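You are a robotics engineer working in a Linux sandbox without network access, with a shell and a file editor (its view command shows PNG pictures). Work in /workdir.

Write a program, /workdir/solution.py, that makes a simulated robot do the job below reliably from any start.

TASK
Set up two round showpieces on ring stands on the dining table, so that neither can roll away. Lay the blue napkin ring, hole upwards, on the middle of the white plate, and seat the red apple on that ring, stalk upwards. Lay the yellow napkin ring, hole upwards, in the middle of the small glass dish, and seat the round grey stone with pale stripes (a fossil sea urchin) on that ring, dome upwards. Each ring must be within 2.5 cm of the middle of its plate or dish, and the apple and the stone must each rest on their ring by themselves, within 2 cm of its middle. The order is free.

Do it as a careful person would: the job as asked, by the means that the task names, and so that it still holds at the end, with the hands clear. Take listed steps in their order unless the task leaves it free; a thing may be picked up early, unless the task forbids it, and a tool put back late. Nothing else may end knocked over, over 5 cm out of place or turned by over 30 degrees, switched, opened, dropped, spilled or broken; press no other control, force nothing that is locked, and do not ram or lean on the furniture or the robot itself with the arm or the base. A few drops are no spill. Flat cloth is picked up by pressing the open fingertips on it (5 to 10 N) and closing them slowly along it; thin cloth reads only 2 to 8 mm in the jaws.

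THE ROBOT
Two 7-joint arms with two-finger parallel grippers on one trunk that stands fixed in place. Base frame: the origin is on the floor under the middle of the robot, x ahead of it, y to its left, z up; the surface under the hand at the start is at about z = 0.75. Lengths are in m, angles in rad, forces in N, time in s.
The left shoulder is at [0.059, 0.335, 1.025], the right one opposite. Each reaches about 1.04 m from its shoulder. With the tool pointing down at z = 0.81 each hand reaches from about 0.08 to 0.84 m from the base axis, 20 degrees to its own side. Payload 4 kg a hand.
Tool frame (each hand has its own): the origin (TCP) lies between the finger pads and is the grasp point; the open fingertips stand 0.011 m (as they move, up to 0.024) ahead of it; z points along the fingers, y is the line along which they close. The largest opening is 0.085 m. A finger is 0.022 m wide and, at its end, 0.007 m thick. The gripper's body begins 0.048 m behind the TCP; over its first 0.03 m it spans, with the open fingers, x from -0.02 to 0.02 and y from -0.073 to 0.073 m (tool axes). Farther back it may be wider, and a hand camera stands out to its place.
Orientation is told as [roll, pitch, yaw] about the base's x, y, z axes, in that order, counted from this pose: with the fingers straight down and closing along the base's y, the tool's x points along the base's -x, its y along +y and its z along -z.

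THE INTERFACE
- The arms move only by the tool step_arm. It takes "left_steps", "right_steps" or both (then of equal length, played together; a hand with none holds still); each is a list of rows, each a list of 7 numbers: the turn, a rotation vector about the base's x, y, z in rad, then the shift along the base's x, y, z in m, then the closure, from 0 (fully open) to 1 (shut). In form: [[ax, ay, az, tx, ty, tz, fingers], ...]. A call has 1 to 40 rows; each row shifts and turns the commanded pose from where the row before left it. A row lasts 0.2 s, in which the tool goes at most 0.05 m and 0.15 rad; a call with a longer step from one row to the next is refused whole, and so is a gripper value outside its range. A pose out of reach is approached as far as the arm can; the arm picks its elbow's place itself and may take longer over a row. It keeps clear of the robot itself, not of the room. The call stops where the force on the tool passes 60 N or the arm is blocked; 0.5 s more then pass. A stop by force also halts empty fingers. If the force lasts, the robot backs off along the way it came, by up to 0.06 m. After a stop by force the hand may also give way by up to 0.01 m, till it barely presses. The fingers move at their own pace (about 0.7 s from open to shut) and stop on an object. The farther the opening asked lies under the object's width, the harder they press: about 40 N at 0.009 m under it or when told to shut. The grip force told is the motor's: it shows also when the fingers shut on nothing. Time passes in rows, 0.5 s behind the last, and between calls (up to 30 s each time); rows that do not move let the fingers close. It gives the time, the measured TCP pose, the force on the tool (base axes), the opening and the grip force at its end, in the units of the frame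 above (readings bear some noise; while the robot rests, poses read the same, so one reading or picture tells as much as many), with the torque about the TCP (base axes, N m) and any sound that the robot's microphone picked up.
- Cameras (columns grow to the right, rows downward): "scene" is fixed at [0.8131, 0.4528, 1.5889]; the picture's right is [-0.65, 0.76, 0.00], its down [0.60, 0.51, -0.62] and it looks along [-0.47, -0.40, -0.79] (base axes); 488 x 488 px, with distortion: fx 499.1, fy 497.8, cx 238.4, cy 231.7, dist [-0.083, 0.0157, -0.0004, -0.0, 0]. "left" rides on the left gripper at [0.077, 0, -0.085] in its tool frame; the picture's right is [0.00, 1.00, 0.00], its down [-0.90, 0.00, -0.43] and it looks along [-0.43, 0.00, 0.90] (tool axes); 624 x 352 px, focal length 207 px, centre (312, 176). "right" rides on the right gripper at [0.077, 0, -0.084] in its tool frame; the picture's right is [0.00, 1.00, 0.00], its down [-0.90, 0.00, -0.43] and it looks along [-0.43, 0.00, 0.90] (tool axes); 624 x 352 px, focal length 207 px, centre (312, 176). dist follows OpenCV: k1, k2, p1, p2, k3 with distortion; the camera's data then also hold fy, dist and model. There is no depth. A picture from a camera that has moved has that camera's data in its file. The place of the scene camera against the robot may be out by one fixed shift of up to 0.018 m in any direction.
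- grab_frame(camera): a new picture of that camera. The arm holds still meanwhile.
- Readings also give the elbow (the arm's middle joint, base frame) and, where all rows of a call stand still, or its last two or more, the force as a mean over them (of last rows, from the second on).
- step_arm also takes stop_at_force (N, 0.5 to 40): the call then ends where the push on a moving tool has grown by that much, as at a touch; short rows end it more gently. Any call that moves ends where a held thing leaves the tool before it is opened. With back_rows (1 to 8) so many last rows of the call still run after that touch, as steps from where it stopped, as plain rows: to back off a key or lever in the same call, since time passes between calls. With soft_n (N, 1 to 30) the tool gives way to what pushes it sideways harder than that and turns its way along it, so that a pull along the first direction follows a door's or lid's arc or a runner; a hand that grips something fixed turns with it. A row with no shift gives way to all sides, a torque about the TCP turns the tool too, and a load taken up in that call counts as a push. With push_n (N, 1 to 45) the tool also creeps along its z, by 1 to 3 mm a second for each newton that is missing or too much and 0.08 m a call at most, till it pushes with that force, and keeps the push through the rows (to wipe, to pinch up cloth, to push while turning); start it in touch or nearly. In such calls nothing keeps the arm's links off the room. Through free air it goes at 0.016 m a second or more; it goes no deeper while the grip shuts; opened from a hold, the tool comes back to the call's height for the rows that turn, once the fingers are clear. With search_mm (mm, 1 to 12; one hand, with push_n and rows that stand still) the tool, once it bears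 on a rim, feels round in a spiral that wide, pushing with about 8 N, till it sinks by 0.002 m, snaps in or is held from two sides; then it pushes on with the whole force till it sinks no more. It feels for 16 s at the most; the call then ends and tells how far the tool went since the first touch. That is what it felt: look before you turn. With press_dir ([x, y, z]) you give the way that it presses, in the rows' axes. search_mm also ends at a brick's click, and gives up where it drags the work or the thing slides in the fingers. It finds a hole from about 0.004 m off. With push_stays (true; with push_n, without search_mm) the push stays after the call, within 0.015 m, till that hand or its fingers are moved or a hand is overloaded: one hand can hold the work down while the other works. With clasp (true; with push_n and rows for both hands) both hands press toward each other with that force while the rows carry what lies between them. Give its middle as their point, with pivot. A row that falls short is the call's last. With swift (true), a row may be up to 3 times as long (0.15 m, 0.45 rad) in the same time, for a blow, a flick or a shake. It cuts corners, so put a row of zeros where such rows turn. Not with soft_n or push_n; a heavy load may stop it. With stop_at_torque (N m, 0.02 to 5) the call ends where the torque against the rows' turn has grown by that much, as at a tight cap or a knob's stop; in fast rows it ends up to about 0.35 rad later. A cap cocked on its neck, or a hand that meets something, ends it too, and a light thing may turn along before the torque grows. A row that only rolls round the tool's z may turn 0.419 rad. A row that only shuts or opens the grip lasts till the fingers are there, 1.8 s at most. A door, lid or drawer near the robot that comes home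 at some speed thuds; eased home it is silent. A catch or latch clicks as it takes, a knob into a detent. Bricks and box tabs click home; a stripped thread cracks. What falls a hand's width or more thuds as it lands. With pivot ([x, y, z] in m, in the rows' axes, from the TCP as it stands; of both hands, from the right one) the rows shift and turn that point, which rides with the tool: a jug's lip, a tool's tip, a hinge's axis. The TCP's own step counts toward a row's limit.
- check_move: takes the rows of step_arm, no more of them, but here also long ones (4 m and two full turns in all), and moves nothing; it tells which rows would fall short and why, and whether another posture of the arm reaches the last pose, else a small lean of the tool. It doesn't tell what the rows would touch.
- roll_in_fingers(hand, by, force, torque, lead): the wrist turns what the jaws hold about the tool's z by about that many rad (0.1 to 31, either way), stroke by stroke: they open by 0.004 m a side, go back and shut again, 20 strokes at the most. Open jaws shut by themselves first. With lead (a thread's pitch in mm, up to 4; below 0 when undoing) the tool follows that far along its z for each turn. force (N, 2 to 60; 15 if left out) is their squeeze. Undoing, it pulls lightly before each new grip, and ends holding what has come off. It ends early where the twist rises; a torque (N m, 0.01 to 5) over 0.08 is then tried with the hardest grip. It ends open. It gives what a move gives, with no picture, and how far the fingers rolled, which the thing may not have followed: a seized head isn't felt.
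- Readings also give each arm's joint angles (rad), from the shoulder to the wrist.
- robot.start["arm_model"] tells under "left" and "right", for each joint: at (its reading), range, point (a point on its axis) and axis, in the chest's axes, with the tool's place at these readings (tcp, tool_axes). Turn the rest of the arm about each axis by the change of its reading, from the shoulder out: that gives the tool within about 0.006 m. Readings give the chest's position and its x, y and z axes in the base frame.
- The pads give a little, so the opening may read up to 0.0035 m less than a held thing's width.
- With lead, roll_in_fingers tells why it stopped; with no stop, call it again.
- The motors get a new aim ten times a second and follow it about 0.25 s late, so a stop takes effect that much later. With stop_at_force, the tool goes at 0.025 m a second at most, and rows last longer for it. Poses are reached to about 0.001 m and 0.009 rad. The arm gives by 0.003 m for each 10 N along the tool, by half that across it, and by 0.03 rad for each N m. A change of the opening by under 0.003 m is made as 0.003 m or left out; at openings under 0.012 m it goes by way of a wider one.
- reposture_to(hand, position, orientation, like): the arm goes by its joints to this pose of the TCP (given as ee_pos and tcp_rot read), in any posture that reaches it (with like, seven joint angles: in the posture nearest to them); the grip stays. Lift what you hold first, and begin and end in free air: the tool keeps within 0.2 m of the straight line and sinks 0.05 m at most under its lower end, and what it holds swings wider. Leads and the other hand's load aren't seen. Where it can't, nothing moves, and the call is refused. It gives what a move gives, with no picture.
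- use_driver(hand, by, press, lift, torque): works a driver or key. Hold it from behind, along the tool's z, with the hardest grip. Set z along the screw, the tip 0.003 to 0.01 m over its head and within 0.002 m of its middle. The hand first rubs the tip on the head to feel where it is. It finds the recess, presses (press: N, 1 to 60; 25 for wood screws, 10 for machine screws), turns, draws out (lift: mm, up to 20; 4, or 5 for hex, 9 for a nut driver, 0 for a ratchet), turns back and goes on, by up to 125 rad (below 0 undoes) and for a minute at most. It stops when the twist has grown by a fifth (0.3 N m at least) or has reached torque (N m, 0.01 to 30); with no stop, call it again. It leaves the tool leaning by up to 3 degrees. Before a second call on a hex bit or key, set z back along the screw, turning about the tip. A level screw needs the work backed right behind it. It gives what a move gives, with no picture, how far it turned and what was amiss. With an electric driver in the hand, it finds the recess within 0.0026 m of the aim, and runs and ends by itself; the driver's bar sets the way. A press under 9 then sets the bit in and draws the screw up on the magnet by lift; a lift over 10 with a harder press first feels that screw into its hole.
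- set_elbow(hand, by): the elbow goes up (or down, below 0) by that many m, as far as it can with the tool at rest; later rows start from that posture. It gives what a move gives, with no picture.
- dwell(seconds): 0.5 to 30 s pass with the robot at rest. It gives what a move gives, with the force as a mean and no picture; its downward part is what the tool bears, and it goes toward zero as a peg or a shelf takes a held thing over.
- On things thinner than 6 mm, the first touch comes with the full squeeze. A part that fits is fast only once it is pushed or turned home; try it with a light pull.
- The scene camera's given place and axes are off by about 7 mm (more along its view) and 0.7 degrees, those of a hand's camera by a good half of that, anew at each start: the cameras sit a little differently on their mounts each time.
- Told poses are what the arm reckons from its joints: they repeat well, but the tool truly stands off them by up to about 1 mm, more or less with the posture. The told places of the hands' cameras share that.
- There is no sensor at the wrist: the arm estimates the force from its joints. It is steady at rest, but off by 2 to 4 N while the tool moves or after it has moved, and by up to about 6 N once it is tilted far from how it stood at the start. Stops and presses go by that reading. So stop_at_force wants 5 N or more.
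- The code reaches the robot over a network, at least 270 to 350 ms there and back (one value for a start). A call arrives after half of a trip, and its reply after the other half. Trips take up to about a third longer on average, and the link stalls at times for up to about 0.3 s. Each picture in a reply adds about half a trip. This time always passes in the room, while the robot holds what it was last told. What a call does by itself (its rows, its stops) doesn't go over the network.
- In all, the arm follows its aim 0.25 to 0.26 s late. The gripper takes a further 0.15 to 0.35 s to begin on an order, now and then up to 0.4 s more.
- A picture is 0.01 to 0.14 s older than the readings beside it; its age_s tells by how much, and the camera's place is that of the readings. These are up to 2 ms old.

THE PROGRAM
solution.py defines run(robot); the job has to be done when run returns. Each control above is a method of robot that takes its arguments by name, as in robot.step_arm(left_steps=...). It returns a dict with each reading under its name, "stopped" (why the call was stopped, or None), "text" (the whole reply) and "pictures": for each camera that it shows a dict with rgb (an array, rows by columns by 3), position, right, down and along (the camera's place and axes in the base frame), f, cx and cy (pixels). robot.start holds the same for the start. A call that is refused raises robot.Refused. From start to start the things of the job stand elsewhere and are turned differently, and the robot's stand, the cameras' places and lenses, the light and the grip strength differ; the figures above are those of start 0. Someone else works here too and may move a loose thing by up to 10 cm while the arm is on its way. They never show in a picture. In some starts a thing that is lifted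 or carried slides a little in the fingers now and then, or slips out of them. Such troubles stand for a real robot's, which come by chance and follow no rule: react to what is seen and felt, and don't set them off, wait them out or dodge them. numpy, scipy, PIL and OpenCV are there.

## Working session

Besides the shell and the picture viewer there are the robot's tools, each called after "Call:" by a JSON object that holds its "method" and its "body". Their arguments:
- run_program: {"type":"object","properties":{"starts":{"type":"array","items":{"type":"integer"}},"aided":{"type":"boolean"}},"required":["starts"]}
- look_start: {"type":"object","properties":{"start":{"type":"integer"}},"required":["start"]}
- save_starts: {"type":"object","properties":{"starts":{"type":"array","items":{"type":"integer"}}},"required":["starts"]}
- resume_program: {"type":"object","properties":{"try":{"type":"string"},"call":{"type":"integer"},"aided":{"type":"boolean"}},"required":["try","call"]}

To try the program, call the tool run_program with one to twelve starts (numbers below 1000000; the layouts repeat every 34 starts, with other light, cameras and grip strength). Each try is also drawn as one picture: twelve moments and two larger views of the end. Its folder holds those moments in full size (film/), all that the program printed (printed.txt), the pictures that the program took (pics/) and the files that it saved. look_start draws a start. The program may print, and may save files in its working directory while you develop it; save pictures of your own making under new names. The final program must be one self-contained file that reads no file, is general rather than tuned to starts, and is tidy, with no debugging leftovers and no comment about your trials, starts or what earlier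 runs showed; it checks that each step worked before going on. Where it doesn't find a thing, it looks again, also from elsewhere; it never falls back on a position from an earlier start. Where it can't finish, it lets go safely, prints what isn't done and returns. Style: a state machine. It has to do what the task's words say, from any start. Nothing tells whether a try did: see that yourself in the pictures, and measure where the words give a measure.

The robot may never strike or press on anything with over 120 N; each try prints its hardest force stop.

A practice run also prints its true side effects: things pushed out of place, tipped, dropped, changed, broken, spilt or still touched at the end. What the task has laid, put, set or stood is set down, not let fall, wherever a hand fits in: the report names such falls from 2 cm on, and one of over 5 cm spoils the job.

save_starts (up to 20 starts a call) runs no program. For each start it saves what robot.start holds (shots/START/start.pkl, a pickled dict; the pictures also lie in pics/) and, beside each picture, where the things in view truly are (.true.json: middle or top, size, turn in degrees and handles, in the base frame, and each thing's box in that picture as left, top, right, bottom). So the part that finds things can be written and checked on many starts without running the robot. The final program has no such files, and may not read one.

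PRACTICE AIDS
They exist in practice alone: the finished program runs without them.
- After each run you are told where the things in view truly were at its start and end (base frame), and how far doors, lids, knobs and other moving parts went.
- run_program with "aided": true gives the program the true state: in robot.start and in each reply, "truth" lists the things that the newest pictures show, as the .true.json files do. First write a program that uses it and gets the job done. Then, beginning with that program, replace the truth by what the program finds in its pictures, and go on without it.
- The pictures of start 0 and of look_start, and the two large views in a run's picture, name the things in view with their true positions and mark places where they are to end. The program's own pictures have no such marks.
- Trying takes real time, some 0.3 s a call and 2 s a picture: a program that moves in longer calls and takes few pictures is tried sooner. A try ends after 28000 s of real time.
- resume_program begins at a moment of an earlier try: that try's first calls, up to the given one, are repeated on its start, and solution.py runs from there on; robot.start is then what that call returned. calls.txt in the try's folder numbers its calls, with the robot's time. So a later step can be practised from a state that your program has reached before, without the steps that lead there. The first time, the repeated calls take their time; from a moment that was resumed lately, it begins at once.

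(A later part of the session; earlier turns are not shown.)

```bash
cd /workdir; wc -l src/*.py; cat src/p5_job.py
```

```text
  409 src/p1_vision.py
  208 src/p2_world.py
  204 src/p3_hand.py
  104 src/p4_plan.py
  349 src/p5_job.py
 1274 total


# ---------------------------------------------------------------- the state machine

NEEDED = (*BOWLS, *GOALS)
MAX_GOES = 25       # at each thing
MAX_PASSES = 5      # over its place, for each pick
MAX_TROUBLES = 20
MAX_STATES = 400
# Further places to look from, for the left hand: x, y, heading and lean in degrees.
LOOKOUTS = ((0.45, 0.10, -30, 15), (0.72, 0.14, -15, 40), (0.42, 0.50, 20, 10), (0.72, 0.45, 10, 40))
# Places to look at one thing from: how far beyond it and to its left, and the lean in degrees.
ROUND = ((-0.03, 0, 25), (0.10, 0, 5), (-0.03, 0.18, 25), (-0.15, 0, 30), (-0.03, -0.18, 25))


class State(Enum):
    SURVEY = auto()
    SEARCH = auto()
    CHOOSE = auto()
    INSPECT = auto()
    APPROACH = auto()
    GRASP = auto()
    CARRY = auto()
    SET_DOWN = auto()
    RELEASE = auto()
    RECOVER = auto()
    REVIEW = auto()
    GIVE_UP = auto()
    DONE = auto()


class Job:
    """Each state is a method that does one step, checks it and names the next state."""

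    def __init__(self, robot):
        self.robot = robot
        self.hands = [Hand(robot, "left"), Hand(robot, "right")]
        self.world = World()
        self.errand = None
        self.subject = None     # the thing that is being dealt with
        self.goes = Counter()
        self.failed = []        # errands that ended with empty fingers
        self.troubles = 0
        self.unfound = set()    # things that a whole search did not turn up
        self.reviewed = False   # nothing has been touched since the last look at the whole table

    def run(self):
        state = State.SURVEY
        for _ in range(MAX_STATES):
            try:
                state = getattr(self, state.name.lower())()
            except (Trouble, self.robot.Refused) as trouble:
                print(f"{state.name}: {trouble}")
                self.troubles += 1
                state = State.RECOVER if self.troubles < MAX_TROUBLES else State.GIVE_UP
            if state in (State.DONE, State.GIVE_UP):
                break
        if state is not State.DONE:
            self.give_up()
        self.report()

    # ------------------------------------------------------------ states

    def survey(self):
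        """Bring both cameras over the table, calibrate them and find the things."""
        for hand in self.hands:
            hand.go_home()
            hand.calibrate()
        self.world.map_spots(self.look_at_table())
        return State.CHOOSE

    def search(self):
        """Look for missing things, from more and more places."""
        self.look_at_table()
        for x, y, heading, lean in LOOKOUTS:
            for hand in self.hands:
                pose = Pose(np.array([x, y * hand.side, 0.97]), np.radians(heading) * hand.side, np.radians(lean))
                if self.missing() and hand.can_pass(pose):
                    hand.move(pose)
                    self.world.observe([hand.view(), self.scene()], SHAPES)
                    hand.go_home()
        self.unfound |= self.missing()
        return State.CHOOSE

    def choose(self):
        """Plan the first step that is still to do."""
        if self.missing():
            return State.SEARCH
        world = self.world
        for name, base in GOALS.items():
            if world.placed(name) or name not in world.things or not world.placed(base):
                continue
            blocker = world.blocker(name)
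            name = self.subject = blocker or name
            seen = world.things[name]
            self.goes[name] += 1
            if self.goes[name] > MAX_GOES:
                continue
            if not seen.checked and (seen.tipped or world.in_place(name)):
                return State.INSPECT
            direct = None if blocker or seen.tipped else self.plan(self.hands, [name], base)
            self.errand = direct or self.plan(self.hands, [name, *world.props(name)], None)
            if self.errand:
                return State.APPROACH
        return State.DONE if self.reviewed else State.REVIEW

    def inspect(self):
        """Look from several sides at a thing that has fallen or does not seem to stand upright."""
        centre = self.world.things[self.subject].centre
        hand = min(self.hands, key=lambda hand: gap(hand.shoulder, centre))
        self.make_way(hand)
        hand.opening = OPEN
        hand.rise()
        bearing, views = hand.bearing(centre), []
        for beyond, left, lean in ROUND:
            position = centre + beyond * level(bearing) + left * level(bearing + np.pi / 2)
            pose = Pose(position, bearing, np.radians(lean)).at_height(TRAVEL)
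            if hand.can_pass(pose):
                hand.move(pose)
                views.append(hand.view())
        self.world.inspect(views, self.subject)
        return State.CHOOSE

    def approach(self):
        """Go down round the thing in stages, as long as each look finds it where it was."""
        errand, hand = self.errand, self.errand.hand
        hand.rise()
        hand.opening = wide(errand.name)
        hand.move(errand.pick.at_height(TRAVEL))
        if not self.still_there(NEEDED, 0.012):
            return State.CHOOSE
        tips = errand.pick.carried(finger_parts(hand.width)[0])[:, 2].min()
        top = self.world.solid(errand.name)[:, 2].max()
        hand.move(errand.pick.shifted((top + 0.015 - tips) * UP), 0.02)
        if not self.still_there([errand.name], 0.004):
            return State.CHOOSE
        hand.move(errand.pick, 0.005, stop_at_force=10)
        if not self.still_there([errand.name], 0.004):
            hand.rise()
            return State.CHOOSE
        return State.GRASP

    def grasp(self):
        """Close the fingers and make sure that the thing sits well between them."""
        errand, hand, world = self.errand, self.errand.hand, self.world
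        self.reviewed = False
        width, seen = 2 * SHAPES[errand.name].radius, world.things[errand.name]
        hand.set_fingers(width - 0.014)
        if hand.squeeze < 8 or abs(hand.width - width) > 0.008:
            raise Trouble(f"the fingers missed the {errand.name}")
        errand.offset = hand.axes.T @ (seen.centre - hand.pose.position)
        errand.axis = hand.axes.T @ seen.axis
        if self.look_in_hand(hand.view()) > 0.007:
            raise Trouble(f"the {errand.name} is gripped off its middle")
        world.held, hand.gripping = errand.name, True
        return State.CARRY

    def carry(self):
        """Bring the thing over its place, and check that this is still where it was."""
        errand = self.errand
        errand.passes += 1
        if errand.passes > MAX_PASSES:
            raise Trouble(f"the {errand.name} does not come to the middle of its place")
        place = self.resting_pose()
        self.convey(place)
        return State.SET_DOWN if gap(self.look_at_place(), place.position) < 0.012 else State.CARRY

    def set_down(self):
        """Lower the thing until it is borne, and check that it is then where it should be."""
        hand, place = self.errand.hand, self.resting_pose()
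        hand.move(place.shifted(0.010 * UP), 0.01)
        self.touch_down(place)
        return State.RELEASE if gap(self.look_at_place(), hand.pose.position) < 0.005 else State.CARRY

    def release(self):
        """Let go, draw the hand straight up, and see how the thing stands by itself."""
        hand = self.errand.hand
        self.let_go()
        self.world.observe([hand.view()], NEEDED, closely=self.errand.name)
        return State.CHOOSE

    def recover(self):
        """Set aside what is still held; with empty fingers, back off and look again."""
        errand = self.errand
        if errand is None:
            return State.SURVEY
        if errand.hand.gripping:
            aside = errand.base and self.plan([errand.hand], [errand.name], None)
            if not aside:
                self.lower_here()
                return State.RELEASE
            errand.base, errand.spot, errand.place, errand.passes = None, aside.spot, aside.place, 0
            return State.CARRY
        self.failed.append(errand)
        self.world.things.pop(errand.name, None)
        self.world.lost_at[errand.name] = errand.hand.pose.position
        self.let_go()
        self.world.observe([errand.hand.view()], NEEDED)
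        return State.CHOOSE

    def review(self):
        """With both hands out of the way, check the whole table once more."""
        self.look_at_table()
        self.reviewed = True
        return State.CHOOSE

    def give_up(self):
        """Put down what is held and take the hands away, as far as that still works."""
        steps = [self.lower_here, self.let_go] if self.errand else []
        for step in (*steps, self.look_at_table):
            try:
                step()
            except (Trouble, self.robot.Refused) as trouble:
                print(f"GIVE_UP: {trouble}")

    def report(self):
        for name, base in GOALS.items():
            if self.world.placed(name):
                print(f"Done: the {name} stands on the {base}.")
            else:
                lost = [thing for thing in (name, base) if thing not in self.world.things]
                reason = f" The {lost[0]} was not found." if lost else ""
                print(f"Not done: the {name} does not stand as it should on the {base}.{reason}")

    # ------------------------------------------------------------ planning

    def plan(self, hands, names, base):
        """The best errand with one of these things that one of these hands can go through, or None."""
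        choices = [errand for name in names for errand in errands(self.world, hands, name, base, self.failed)]
        for errand in sorted(choices, key=lambda errand: errand.cost)[:40]:
            self.make_way(errand.hand)
            pick, place = errand.pick, errand.place
            if errand.hand.can_pass(pick.at_height(TRAVEL), pick, pick.shifted(0.05 * UP),
                                    place.shifted(0.05 * UP), place, place.at_height(TRAVEL)):
                return errand
        return None

    def make_way(self, hand):
        """Unwind this arm if it needs it, and take the other one aside."""
        if hand.twist() > 1.6:
            hand.go_home()
        for other in self.hands:
            if other is not hand:
                other.park(other.aside)

    # ------------------------------------------------------------ looking

    def missing(self):
        self.unfound -= set(self.world.things)
        return set(SHAPES) - set(self.world.things) - self.unfound

    def scene(self):
        return View(self.robot.grab_frame(camera="scene")["pictures"]["scene"])

    def look_at_table(self):
        for hand in self.hands:
            hand.go_home()
        views = [*(hand.view() for hand in self.hands), self.scene()]
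        self.world.observe(views, SHAPES)
        self.world.find_handle(views)
        return views

    def still_there(self, names, tolerance):
        """Look with the working hand; if the thing to pick has hardly changed, aim at it afresh."""
        errand, world = self.errand, self.world
        before = world.things[errand.name]
        world.observe([errand.hand.view()], names, closely=errand.name)
        seen = world.things.get(errand.name)
        if seen is None or not seen.checked or gap(seen.centre, before.centre) > tolerance:
            return False
        if errand.base and (world.placed(errand.name) or not world.ready_for(errand.name)):
            return False
        errand.pick = replace(errand.pick, position=grip_position(world, errand.name, seen, errand.pick))
        return True

    def look_in_hand(self, view):
        """Measure how the thing sits in the fingers; tell how far it has shifted across the pads."""
        errand, hand = self.errand, self.errand.hand
        finder = Finder(view, errand.name, view.clear)
        centre, axis = hand.pose.position + hand.axes @ errand.offset, hand.axes @ errand.axis
        seen = finder.fit(centre, axis, 0.01, 0.012, pull=12)
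        if seen.score < 0.2:
            raise Trouble(f"the {errand.name} does not show between the fingers")
        before, errand.offset = errand.offset, hand.axes.T @ (seen.centre - hand.pose.position)
        self.world.things[errand.name] = seen
        return abs(errand.offset[0] - before[0])

    def look_at_place(self):
        """Check the held thing and its base; tell where the hand has to be to set it down."""
        errand, world = self.errand, self.world
        view = errand.hand.view()
        self.look_in_hand(view)
        world.observe([view], NEEDED)
        if errand.base and not world.ready_for(errand.name):
            raise Trouble(f"the {errand.base} is not ready for the {errand.name}")
        return self.resting_pose().position

    # ------------------------------------------------------------ moving a held thing

    def resting_pose(self):
        """The pose of the hand in which the held thing rests where it is to go."""
        errand, world = self.errand, self.world
        spot = world.things[errand.base].centre if errand.base else errand.spot
        axes = errand.place.axes
        resting = standing_at(world, errand.name, spot, axes @ errand.axis)
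        return replace(errand.place, position=resting.centre - axes @ errand.offset)

    def convey(self, target):
        """Carry the held thing over a pose, no higher than the things on the way demand."""
        errand, hand = self.errand, self.errand.hand
        load = errand.offset + lathe(SHAPES[errand.name].body, errand.axis, 12)
        points = np.vstack([hand_points(hand.width), load])
        height = target.position[2] + 0.015
        start = hand.pose.at_height(height)
        way = [start, *start.way_to(target.at_height(height), 30)]
        height += max(0, self.world.headroom(np.array([pose.carried(points) for pose in way])))
        if "mug" not in self.world.things:
            height = max(height, TRAVEL + 0.01)
        if abs(height - hand.pose.position[2]) > 0.004:
            hand.move(hand.pose.at_height(height), 0.015)
        hand.move(target.at_height(height), 0.02)

    def touch_down(self, place):
        """Go down slowly until the hand feels the thing being borne at about this pose."""
        hand = self.errand.hand
        for _ in range(3):
            if not hand.reach(place.shifted(-0.010 * UP), 0.001, stop_at_force=5):
                raise Trouble(f"nothing bears the {self.errand.name}")
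            if hand.pose.position[2] < place.position[2] + 0.005:
                return
        if hand.pose.position[2] > place.position[2] + 0.012:
            raise Trouble(f"something is in the way of the {self.errand.name}")

    def lower_here(self):
        """Lower what is held onto whatever lies beneath it."""
        hand = self.errand.hand
        if hand.gripping:
            hand.reach(hand.pose.at_height(TABLE + 0.015), 0.002, stop_at_force=6)

    def let_go(self):
        hand = self.errand.hand
        self.world.held = None
        hand.set_fingers(max(hand.width, wide(self.errand.name)))
        hand.rise(min(TRAVEL, hand.pose.position[2] + 0.02))
        hand.rise()


def run(robot):
    Job(robot).run()
```

```bash
cd /workdir; cat src/p2_world.py
```

```text
# ---------------------------------------------------------------- the table

HANDLE_SIDES = lathe(mm((62, 0)))


class World:
    """What was last seen of each thing, and the room that this leaves."""

    def __init__(self):
        self.things = {}
        self.held = None
        self.lost_at = {}   # where each thing was when it last went missing
        self.handle = HANDLE_SIDES[::4]     # where the mug's handle may be, from the mug's middle
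        self.spots = np.empty((0, 3))   # where a thing may be set aside

    def solid(self, name):
        seen = self.things[name]
        return seen.centre + lathe(SHAPES[name].body, seen.axis, 24)

    def standing(self, *kinds):
        return {name: seen for name, seen in self.things.items()
                if name != self.held and SHAPES[name].kind in kinds}

    def sits_on(self, name, other):
        """Whether this is a piece that is borne by that ring."""
        upper, lower = self.things[name], self.things[other]
        return (SHAPES[name].kind == "piece" and SHAPES[other].kind == "ring" and not lower.tipped
                and gap(upper.centre, lower.centre) < 0.018
                and upper.centre[2] - lower.centre[2] > SHAPES[name].half_height)

    def covered(self, ring):
        """Whether a piece sits on this ring."""
        return any(self.sits_on(piece, ring) for piece in self.standing("piece"))

    def in_place(self, name):
        """Whether the thing stands in the middle of its base, whichever way up."""
        base = GOALS[name]
        return (name in self.things and name != self.held and self.placed(base)
                and gap(self.things[name].centre, self.things[base].centre) < CENTRED
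                and (base in BOWLS or self.sits_on(name, base)))

    def placed(self, name):
        """Whether the thing has been seen to stand upright in its place, and its base likewise."""
        if name not in GOALS:
            return name in self.things
        return self.in_place(name) and self.things[name].checked and not self.things[name].tipped

    def blocker(self, name):
        """A thing of the job that sits on this one or takes up the place that it is to go to."""
        base = GOALS[name]
        for other in GOALS:
            if other not in self.things or other in (name, base):
                continue
            room = gap(self.things[other].centre, self.things[base].centre) - SHAPES[other].radius
            if self.sits_on(other, name) or room < SHAPES[name].radius + 0.005:
                return other
        return None

    def ready_for(self, name):
        return self.placed(GOALS[name]) and not self.blocker(name)

    def props(self, name):
        """The upright rings that a tipped piece leans against."""
        seen, reach = self.things[name], SHAPES[name].radius + RING[:, 0].max() + 0.005
        return [ring for ring, prop in self.standing("ring").items()
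                if ring in GOALS and SHAPES[name].kind == "piece" and seen.tipped and not prop.tipped
                and gap(seen.centre, prop.centre) < reach and not self.covered(ring)]

    def rest_height(self, name, centres, axis):
        """How high the thing's middle is when it rests at each of these places."""
        body = lathe(SHAPES[name].body, axis, 16)
        ground = np.full((len(centres), len(body)), TABLE)
        for other, seen in self.standing("vessel", "ring").items():
            offset = gap(centres, seen.centre)
            if other in BOWLS and SHAPES[name].kind != "vessel":
                inside = offset < SHAPES[other].radius
                surface = TABLE + np.interp(gap(centres[inside, None] + body, seen.centre), *BOWLS[other].T)
                ground[inside] = np.maximum(ground[inside], surface)
            elif SHAPES[other].kind == "ring" and SHAPES[name].kind == "piece" and not seen.tipped:
                over = offset < SHAPES[other].radius + 0.6 * SHAPES[name].radius
                ground[over] = self.solid(other)[:, 2].max()
        return (ground - body[:, 2]).max(1)

    def skyline(self, points, margin, skip=None):
        """The height of whatever stands within a margin of each point, as seen from above."""
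        height = np.full(points.shape[:-1], TABLE)
        for name, seen in self.things.items():
            if name in (skip, self.held):
                continue
            solid, offset = self.solid(name), gap(points, seen.centre) - margin
            over = offset < gap(solid, seen.centre).max()
            if name == "mug":
                over |= gap(points[..., None, :], seen.centre + self.handle).min(-1) < 0.022 + margin
            top = TABLE + np.interp(offset + 2 * margin, *BOWLS[name].T) if name in BOWLS else solid[:, 2].max()
            height = np.maximum(height, np.where(over, top, TABLE))
        return height

    def headroom(self, points, margin=0.012):
        """How far the points have to rise to clear everything by a margin."""
        return (self.skyline(points, margin) + margin - points[..., 2]).max()

    def finders(self, views, name):
        in_front = [other for other in (*FRONT_TO_BACK[:FRONT_TO_BACK.index(name)], self.held) if other in self.things]
        return [Finder(view, name, view.without(map(self.solid, in_front))) for view in views]

    def note(self, name, seen):
        if seen:
            self.things[name] = seen
        elif name in self.things:
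            self.lost_at[name] = self.things.pop(name).centre

    def observe(self, views, names, closely=None):
        """Check these things against new pictures, one of them from close by."""
        for name in names:
            known = self.things.get(name)
            if name != self.held and not (known and SHAPES[name].kind == "ring" and self.covered(name)):
                finders = self.finders(views, name)
                self.note(name, self.confirm(finders, known, name == closely) if known
                          else self.search(finders, self.lost_at.get(name)))

    def inspect(self, views, name):
        """Settle how a thing lies, from views from several sides."""
        known = self.things[name]
        finders = [finder for finder in self.finders(views, name) if finder.showing(known.centre) > 0.7]
        seen = orient(finders, orient(finders, known)) if finders else None
        self.note(name, replace(seen, checked=True) if seen and seen.score > SHAPES[name].least - 0.12 else None)

    def confirm(self, finders, known, closely):
        """The sighting that holds now: the old one, a better one, one elsewhere, or None."""
        plain = [finder for finder in finders
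                 if finder.view.exact and finder.showing(known.centre, known.axis) > 0.6]
        if not plain:   # its place is hidden, so only seeing it somewhere else tells anything
            elsewhere = self.search(finders, None) if finders[0].name in GOALS else None
            moved = elsewhere and elsewhere.score > 0.7 and gap(elsewhere.centre, known.centre) > 0.035
            return elsewhere if moved else known
        judge = closely and not known.checked
        seen = max((self.locate(finder, known, judge) for finder in plain), key=lambda s: s.score)
        seen = replace(seen, checked=known.checked or (judge and not seen.tipped))
        allowance = 0.15 if seen.checked and seen.tipped else 0.0
        if seen.score < 0.7 - 2 * allowance:
            elsewhere = self.search(finders, known.centre if seen.score < 0.5 else None)
            if elsewhere and elsewhere.score > seen.score + 0.1:
                return elsewhere
        if seen.score < plain[0].shape.least - 0.12 - allowance:
            return None
        moved = gap(seen.centre, known.centre) > 0.03 * seen.distance
        return seen if closely or moved or seen.distance < known.distance + 0.03 else known

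    def search(self, finders, lost_at):
        """The place that the pictures agree on best, or None. A thing that was lost may have tipped over."""
        name, shape, found = finders[0].name, finders[0].shape, []
        rivals = [(seen.centre, 0.75 * (shape.radius + SHAPES[other].radius))
                  for other, seen in self.standing(shape.kind).items() if other != name]
        for fell_at in [None, lost_at] if name in GOALS and lost_at is not None else [None]:
            for finder in finders:
                for centre in finder.candidates(fell_at):
                    seen = self.locate(finder, Sighting(centre, UP), judge=fell_at is not None)
                    if (seen.score > shape.least and finder.showing(seen.centre, seen.axis) > 0.5
                            and all(gap(seen.centre, rival) > room for rival, room in rivals)):
                        found.append(seen)
            if any(seen.score > 0.68 for seen in found):
                break

        def agreement(seen):
            return sum(finder.fit(seen.centre, seen.axis, 0.025).score for finder in finders
                       if finder.showing(seen.centre, seen.axis) > 0.4) - seen.distance

        return max(found, key=agreement, default=None)

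    def locate(self, finder, guess, judge=False):
        """Fit near a guess, if need be with a new axis, and slide along the line of sight to where it rests."""
        seen = finder.fit(guess.centre, guess.axis, 0.01, 0.015)
        if judge:
            seen = orient([finder], guess if finder.name == "stone" else seen)
        ray = seen.centre - finder.view.position
        rises = TABLE + np.arange(0.01, 0.08, 0.0005) - seen.centre[2]
        centres = seen.centre + rises[:, None] * ray / ray[2]
        if guess.checked and guess.tipped:
            heights = np.full(len(centres), guess.centre[2])
        else:
            heights = self.rest_height(finder.name, centres, seen.axis)
        best = np.argmin(np.abs(heights - centres[:, 2]) + 0.2 * np.abs(rises))
        resting = finder.fit(np.append(centres[best, :2], heights[best]), seen.axis, 0.003)
        return seen if seen.score > resting.score + 0.12 and seen.distance < 0.27 else resting

    def find_handle(self, views):
        """Note on which side the mug's handle stands out; on every side, if it does not show."""
        if "mug" in self.things:
            signs = sum(Finder(view, "mug", view.clear).handle(self.things["mug"].centre) for view in views)
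            self.handle = HANDLE_SIDES[[np.argmax(signs)]] if signs.max() > 0.4 else HANDLE_SIDES[::4]

    def map_spots(self, views):
        """Note the places among the things that lie well within the edges of the table."""
        even = np.any([view.even() for view in views if view.exact], 0)
        among = np.zeros_like(even)
        for name, seen in self.things.items():
            offset = gap(CELLS, seen.centre)
            among |= offset < 0.2
            if name in GOALS:
                even |= offset < SHAPES[name].radius + 0.02
        room = CELL * cv2.distanceTransform(np.pad(even, 1).astype(np.uint8), cv2.DIST_L2, 5)[1:-1, 1:-1]
        self.spots = CELLS[::20, ::20][(among & (room > 0.075))[::20, ::20]]

    def free_spots(self, name):
        """The noted places that have room for this thing now."""
        return self.spots[self.skyline(self.spots, SHAPES[name].radius + 0.04, name) <= TABLE]
```

```bash
cd /workdir; cat src/p3_hand.py src/p4_plan.py
```

```text
# ---------------------------------------------------------------- the hands

OPEN = 0.085
TRAVEL = 0.895      # height of the TCP at which an empty hand clears all that stands on the table
WRIST = 0.31        # from the TCP back to the wrist
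WRIST_RANGE = (0.275, 0.713)    # from the shoulder
LEVEL_TOOL = np.diag([-1, 1, -1])   # the tool's axes at roll, pitch and yaw zero
MIRROR = np.array([1, -1, 1])
# Edges of an open finger that its own camera sees, in the tool frame.
FINGER_EDGES = mm(((11, 50, -25), (11, 50, 7)), ((11, 44.1, -25), (11, 44.1, 7)),
                  ((11, 45, -27), (11, 49, -27)), ((11, 45, 8.5), (11, 49, 8.5)),
                  ((-11, 43, -22), (-11, 43, 6)), ((-9, 43, 10), (9, 43, 10)),
                  ((11, 36.7, -41), (11, 26.7, -53)), ((11, 7, -49.5), (11, 14, -49.5)))
# The gripper's body, its camera and the wrist, in the tool frame.
HOUSING = np.vstack([lathe(mm((42, -80), (42, -115), (46, -150), (47, -200), (47, -250)), UP, 12),
                     lattice(mm(-60), mm(-20, 20), mm(-85, -130)),
                     lattice(mm(70, 92, 115), mm(-25, 25), mm(-85, -135)),
                     lattice(mm(60, 100), mm(-47, 47), mm(-145, -185))])


class Trouble(Exception):
    """A step did not work out."""


@dataclass(frozen=True, eq=False)
class Pose:
    """Fingers down and leaning towards the heading, with the camera on that side."""
    position: np.ndarray
    heading: float
    lean: float

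    @property
    def axes(self):
        ahead, lean = level(self.heading), np.asarray(self.lean)[..., None]
        x = np.cos(lean) * ahead + np.sin(lean) * UP
        z = np.sin(lean) * ahead - np.cos(lean) * UP
        return np.stack([x, np.cross(z, x), z], -1)

    def carried(self, points):
        """Points of the tool frame in the base frame."""
        return self.position[..., None, :] + points @ np.swapaxes(self.axes, -1, -2)

    def shifted(self, shift):
        return replace(self, position=self.position + shift)

    def at_height(self, z):
        return self.shifted((z - self.position[2]) * UP)

    def way_to(self, other, count):
        return [Pose(*(a + (b - a) * share for a, b in zip(vars(self).values(), vars(other).values())))
                for share in np.linspace(0, 1, count + 1)[1:]]


def fingertip(width):
    """How far the fingertips stand ahead of the TCP at an opening."""
    return np.interp(width, mm(16, 42.5, 60, 77, 85), mm(24.1, 22.2, 19.1, 14.3, 11))


def finger_parts(width):
    """Convex point sets of the pads, their links and the palm, in the tool frame."""
    inner, tip = width / 2, fingertip(width)
    pad = lattice(mm(-11, 0, 11), inner + mm(0, 7.5), tip + mm(0, -19, -38))
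    knuckle = lattice(mm(-12, 12), inner + mm(2, 18), tip + mm(-38, -48))
    root = lattice(mm(-18, 18), [0.018, inner + 0.031], mm(-62, -75))
    palm = lattice(mm(-12, 12), mm(-30, 0, 30), mm(-49, -70))
    link = np.vstack([knuckle, root])
    return [pad, pad * MIRROR, link, link * MIRROR, palm]


def hand_points(width):
    return np.vstack([*finger_parts(width), HOUSING])


def camera_shift(views):
    """How far a hand's camera sits off its told place, from views of its open fingers."""
    edges = np.concatenate([FINGER_EDGES, FINGER_EDGES * MIRROR])
    lines = [np.linspace(a, b, max(4, int(np.linalg.norm(b - a) / 0.003))) for a, b in edges]
    points = np.vstack(lines)
    tangents = np.vstack([np.gradient(line, axis=0) for line in lines])
    shift, span = np.zeros(3), mm(12, 12, 20)
    for count in (21, 9, 9):
        shifts = shift + lattice(*[np.linspace(-1, 1, count)] * 3) * span
        score = 0
        for view in views:
            along = unit(view.project(points + tangents) - view.project(points))
            pixels = view.project(points - (shifts @ view.axes.T)[:, None])
            score = score + view.edge(pixels, along[:, ::-1] * [1, -1]).mean(1)
        shift, span = shifts[np.argmax(score)], span * 3 / (count - 1)
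    return views[0].axes @ shift


class Hand:
    """One arm with its gripper and its camera."""

    def __init__(self, robot, name):
        self.robot, self.name = robot, name
        model = robot.start["arm_model"][name]
        self.shoulder = np.add(robot.start["chest position"], model["point"][1])
        self.side = np.sign(self.shoulder[1])
        self.home = Pose(np.array([0.55, 0.28 * self.side, 1.0]), 0.0, np.radians(25))
        self.aside = Pose(np.array([0.45, 0.50 * self.side, 1.05]), 0.4 * self.side, np.radians(15))
        self.home_joints = None
        self.opening = OPEN
        self.gripping = False
        # The hand starts half a turn from heading 0, on the side that its last joint stands on.
        self.read(robot.start, np.pi * np.sign(model["at"][6] * model["axis"][6][2]))
        picture = robot.start["pictures"][name]
        self.camera_place = self.axes.T @ (picture["position"] - self.pose.position)
        self.camera_axes = self.axes.T @ View.told_axes(picture)

    def read(self, reply, rough_heading):
        turn = Rotation.from_euler("xyz", reply[f"{self.name}_tcp_rot"])
        self.axes = turn.as_matrix() @ LEVEL_TOOL
        heading = np.arctan2(self.axes[0, 1], -self.axes[1, 1])
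        heading += 2 * np.pi * np.round((rough_heading - heading) / (2 * np.pi))
        self.pose = Pose(np.array(reply[f"{self.name}_ee_pos"]), heading, np.arcsin(self.axes[2, 0]))
        self.width = reply[f"{self.name}_gripper_width"]
        self.squeeze = reply[f"{self.name}_gripper_force"]
        self.joints = np.array(reply[f"{self.name}_joint angles"])

    def bearing(self, point):
        return np.arctan2(*(point - self.shoulder)[1::-1])

    def picture(self):
        return self.robot.grab_frame(camera=self.name)["pictures"][self.name]

    def calibrate(self):
        pictures = self.robot.start["pictures"][self.name], self.picture()
        self.camera_place += camera_shift([View(p, self.camera_place, self.camera_axes) for p in pictures])

    def view(self):
        position = self.pose.position
        view = View(self.picture(), position + self.axes @ self.camera_place, self.axes @ self.camera_axes)
        view.clear = view.without(position + part @ self.axes.T for part in finger_parts(self.width))
        return view

    def rows(self, poses):
        """Rows that lead from where the hand stands through these poses."""
        closure = float(np.clip(1 - self.opening / OPEN, 0, 1))
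        rows, position, axes = [], self.pose.position, self.axes
        for pose in poses:
            turn = Rotation.from_matrix(pose.axes @ axes.T).as_rotvec()
            rows.append([*turn.tolist(), *(pose.position - position).tolist(), closure])
            position, axes = pose.position, pose.axes
        return rows

    def can_pass(self, *poses):
        way = [step for a, b in zip((self.pose, *poses), poses) for step in a.way_to(b, 4)]
        return "would fall short" not in self.robot.check_move(**{f"{self.name}_steps": self.rows(way)})["text"]

    def step(self, poses, **options):
        """Run through the poses in one call; tell whether it was stopped."""
        reply = self.robot.step_arm(**{f"{self.name}_steps": self.rows(poses)}, **options)
        self.read(reply, (self.pose.heading + poses[-1].heading) / 2)
        if self.gripping and self.squeeze < 5:
            self.gripping = False
            raise Trouble("nothing is left between the fingers")
        return reply["stopped"] is not None

    def reach(self, target, stride, **options):
        """Go straight to a pose; tell whether it was stopped on the way."""
        turn = np.hypot(target.heading - self.pose.heading, target.lean - self.pose.lean)
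        count = int(max(np.linalg.norm(target.position - self.pose.position) / stride, turn / 0.12)) + 1
        way = self.pose.way_to(target, count)
        return any(self.step(way[first:first + 40], **options) for first in range(0, count, 40))

    def move(self, target, stride=0.03, **options):
        for _ in range(2):
            stopped = self.reach(target, stride, **options)
            if np.linalg.norm(target.position - self.pose.position) < 0.004:
                return
            if stopped:
                break
        raise Trouble(f"the {self.name} hand did not get through")

    def rise(self, height=TRAVEL):
        if self.pose.position[2] < height - 0.004:
            self.move(self.pose.at_height(height), 0.02)

    def park(self, pose):
        if np.linalg.norm(self.pose.position - pose.position) > 0.01:
            self.rise()
            self.opening = OPEN
            self.move(pose)

    def go_home(self):
        """Park over the table, in the posture that the arm first had there."""
        self.park(self.home)
        if self.home_joints is None:
            self.home_joints = self.joints
        elif self.twist() > 0.8:
            turn = Rotation.from_matrix(self.home.axes @ LEVEL_TOOL).as_euler("xyz")
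            self.read(self.robot.reposture_to(hand=self.name, position=self.home.position.tolist(),
                                              orientation=turn.tolist(), like=self.home_joints.tolist()), 0.0)

    def twist(self):
        """How far the upper arm, the forearm and the wrist are wound from their home posture."""
        return np.linalg.norm((self.joints - self.home_joints)[[2, 4, 5]])

    def set_fingers(self, opening):
        self.opening, self.gripping = opening, False
        self.step([self.pose])


# ---------------------------------------------------------------- planning

TURNS = np.radians(np.arange(-120, 121, 12))    # headings, from the shoulder's bearing
LEANS = np.radians(np.arange(-35, 56, 5))
MAX_CROSSING = 0.22     # how far a hand may go to the other hand's side


def wide(name):
    """The opening with which the fingers pass round a thing."""
    return min(OPEN, 2 * SHAPES[name].radius + 0.016)


def grip_position(world, name, seen, pose):
    """Where the TCP has to be, as the tool is turned in `pose`, to grip a thing by its waist."""
    shape, axes = SHAPES[name], pose.axes
    width = 2 * shape.radius
    position = seen.centre + shape.waist * seen.axis - (fingertip(width) - shape.bite) * axes[..., 2]
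    # Over a low waist the pads must stay off the ground, and so grip with their lowest corner.
    lowest = replace(pose, position=position).carried(finger_parts(width)[0])[..., 2].min(-1)
    ground = seen.centre[2] + lathe(shape.body, seen.axis)[:, 2].min()
    lift = np.maximum(ground + 0.002 - lowest, 0)[..., None]
    return position + lift * (UP + np.tan(pose.lean)[..., None] * level(pose.heading))


class Stances:
    """All the ways in which a hand could stand at a thing, and what speaks against each."""

    def __init__(self, world, hand, name, seen):
        self.all = Pose(None, *np.meshgrid(hand.bearing(seen.centre) + TURNS, LEANS, indexing="ij"))
        self.all = replace(self.all, position=grip_position(world, name, seen, self.all))
        crossing = max(0, -hand.side * seen.centre[1])
        self.cost = 0.6 * TURNS[:, None] ** 2 + 2 * (LEANS - np.radians(12)) ** 2
        self.cost += 3 * crossing if crossing < MAX_CROSSING else np.inf

        wrist = self.all.position - WRIST * self.all.axes[..., 2] - hand.shoulder
        for rise in (0, TRAVEL - self.all.position[..., 2:]):
            stretch = np.linalg.norm(wrist + rise * UP, axis=-1)
            self.cost += 0.3 * ramp(stretch, WRIST_RANGE[1] - 0.02, WRIST_RANGE[1])
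            self.cost[(stretch < WRIST_RANGE[0]) | (stretch > WRIST_RANGE[1])] = np.inf

        points = self.all.carried(hand_points(wide(name)))
        for margin, weight in ((0.001, 30), (0.006, 4), (0.014, 1.5)):
            skyline = world.skyline(points, margin, name)
            depth = np.where(skyline > TABLE, skyline + margin / 2, TABLE) - points[..., 2]
            self.cost += weight * np.sqrt(ramp(depth, 0, 0.01).sum(-1))

    def pose(self, turn, lean):
        return Pose(*(values[turn, lean] for values in vars(self.all).values()))


@dataclass(eq=False)
class Errand:
    """One thing to be picked up and set down, on its base or else on a spot of the table."""
    name: str
    base: str
    spot: np.ndarray
    hand: Hand
    pick: Pose
    place: Pose
    cost: float
    offset: np.ndarray = None   # the thing's middle and axis in the tool frame, once it is held
    axis: np.ndarray = None
    passes: int = 0


def standing_at(world, name, spot, axis=UP):
    return Sighting(np.append(spot[:2], world.rest_height(name, spot[None], axis)), axis)


def tilt_cost(name, axes_in_tool, on_base):
    """What speaks against setting a held thing down at each lean, for the tilt that it then has."""
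    ups = Pose(None, np.zeros_like(LEANS), LEANS).axes[:, 2]
    cosine = axes_in_tool @ ups.T
    left = np.arccos(np.clip(np.abs(cosine) if SHAPES[name].kind == "ring" else cosine, -1, 1))
    return np.where(left < 0.2, 40 * left ** 2, np.inf) if on_base else 20 * left


def errands(world, hands, name, base, failed):
    """Ways to bring a thing onto its base, or else onto a free spot; picks like failed ones cost more."""
    seen, choices = world.things[name], []
    goal = world.things.get(GOALS[name], seen).centre
    if base or (name == "stone" and tilt(seen.axis) > 2.5):
        spots = {0: goal}   # turned halfway over, the stone stays on its side only in its ring
    else:
        spots = {2 * gap(spot, seen.centre) + 4 * gap(spot, goal) + 1e-6 * i: spot
                 for i, spot in enumerate(world.free_spots(name))}
    for hand in hands:
        picks = Stances(world, hand, name, seen)
        axes_in_tool = seen.axis @ picks.all.axes
        pick_cost = picks.cost + 30 * axes_in_tool[..., 1] ** 2 + 2 * gap(hand.pose.position, seen.centre)
        for earlier in failed:
            if earlier.name == name and earlier.hand is hand:
                pick_cost += 2 * ramp(np.abs(picks.all.heading - earlier.pick.heading), 0.4, 0)
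        tilts = tilt_cost(name, axes_in_tool, base is not None)
        for detour in sorted(spots)[:16]:
            places = Stances(world, hand, name, standing_at(world, name, spots[detour]))
            cost = pick_cost[..., None] + tilts + places.cost.min(0) + detour
            for turn, lean, last in zip(*np.unravel_index(np.argsort(cost, axis=None)[:12], cost.shape)):
                place = places.pose(np.argmin(places.cost[:, last]), last)
                pick = picks.pose(turn, lean)
                choices.append(Errand(name, base, spots[detour], hand, pick, place, cost[turn, lean, last]))
    return [errand for errand in choices if errand.cost < np.inf]
```

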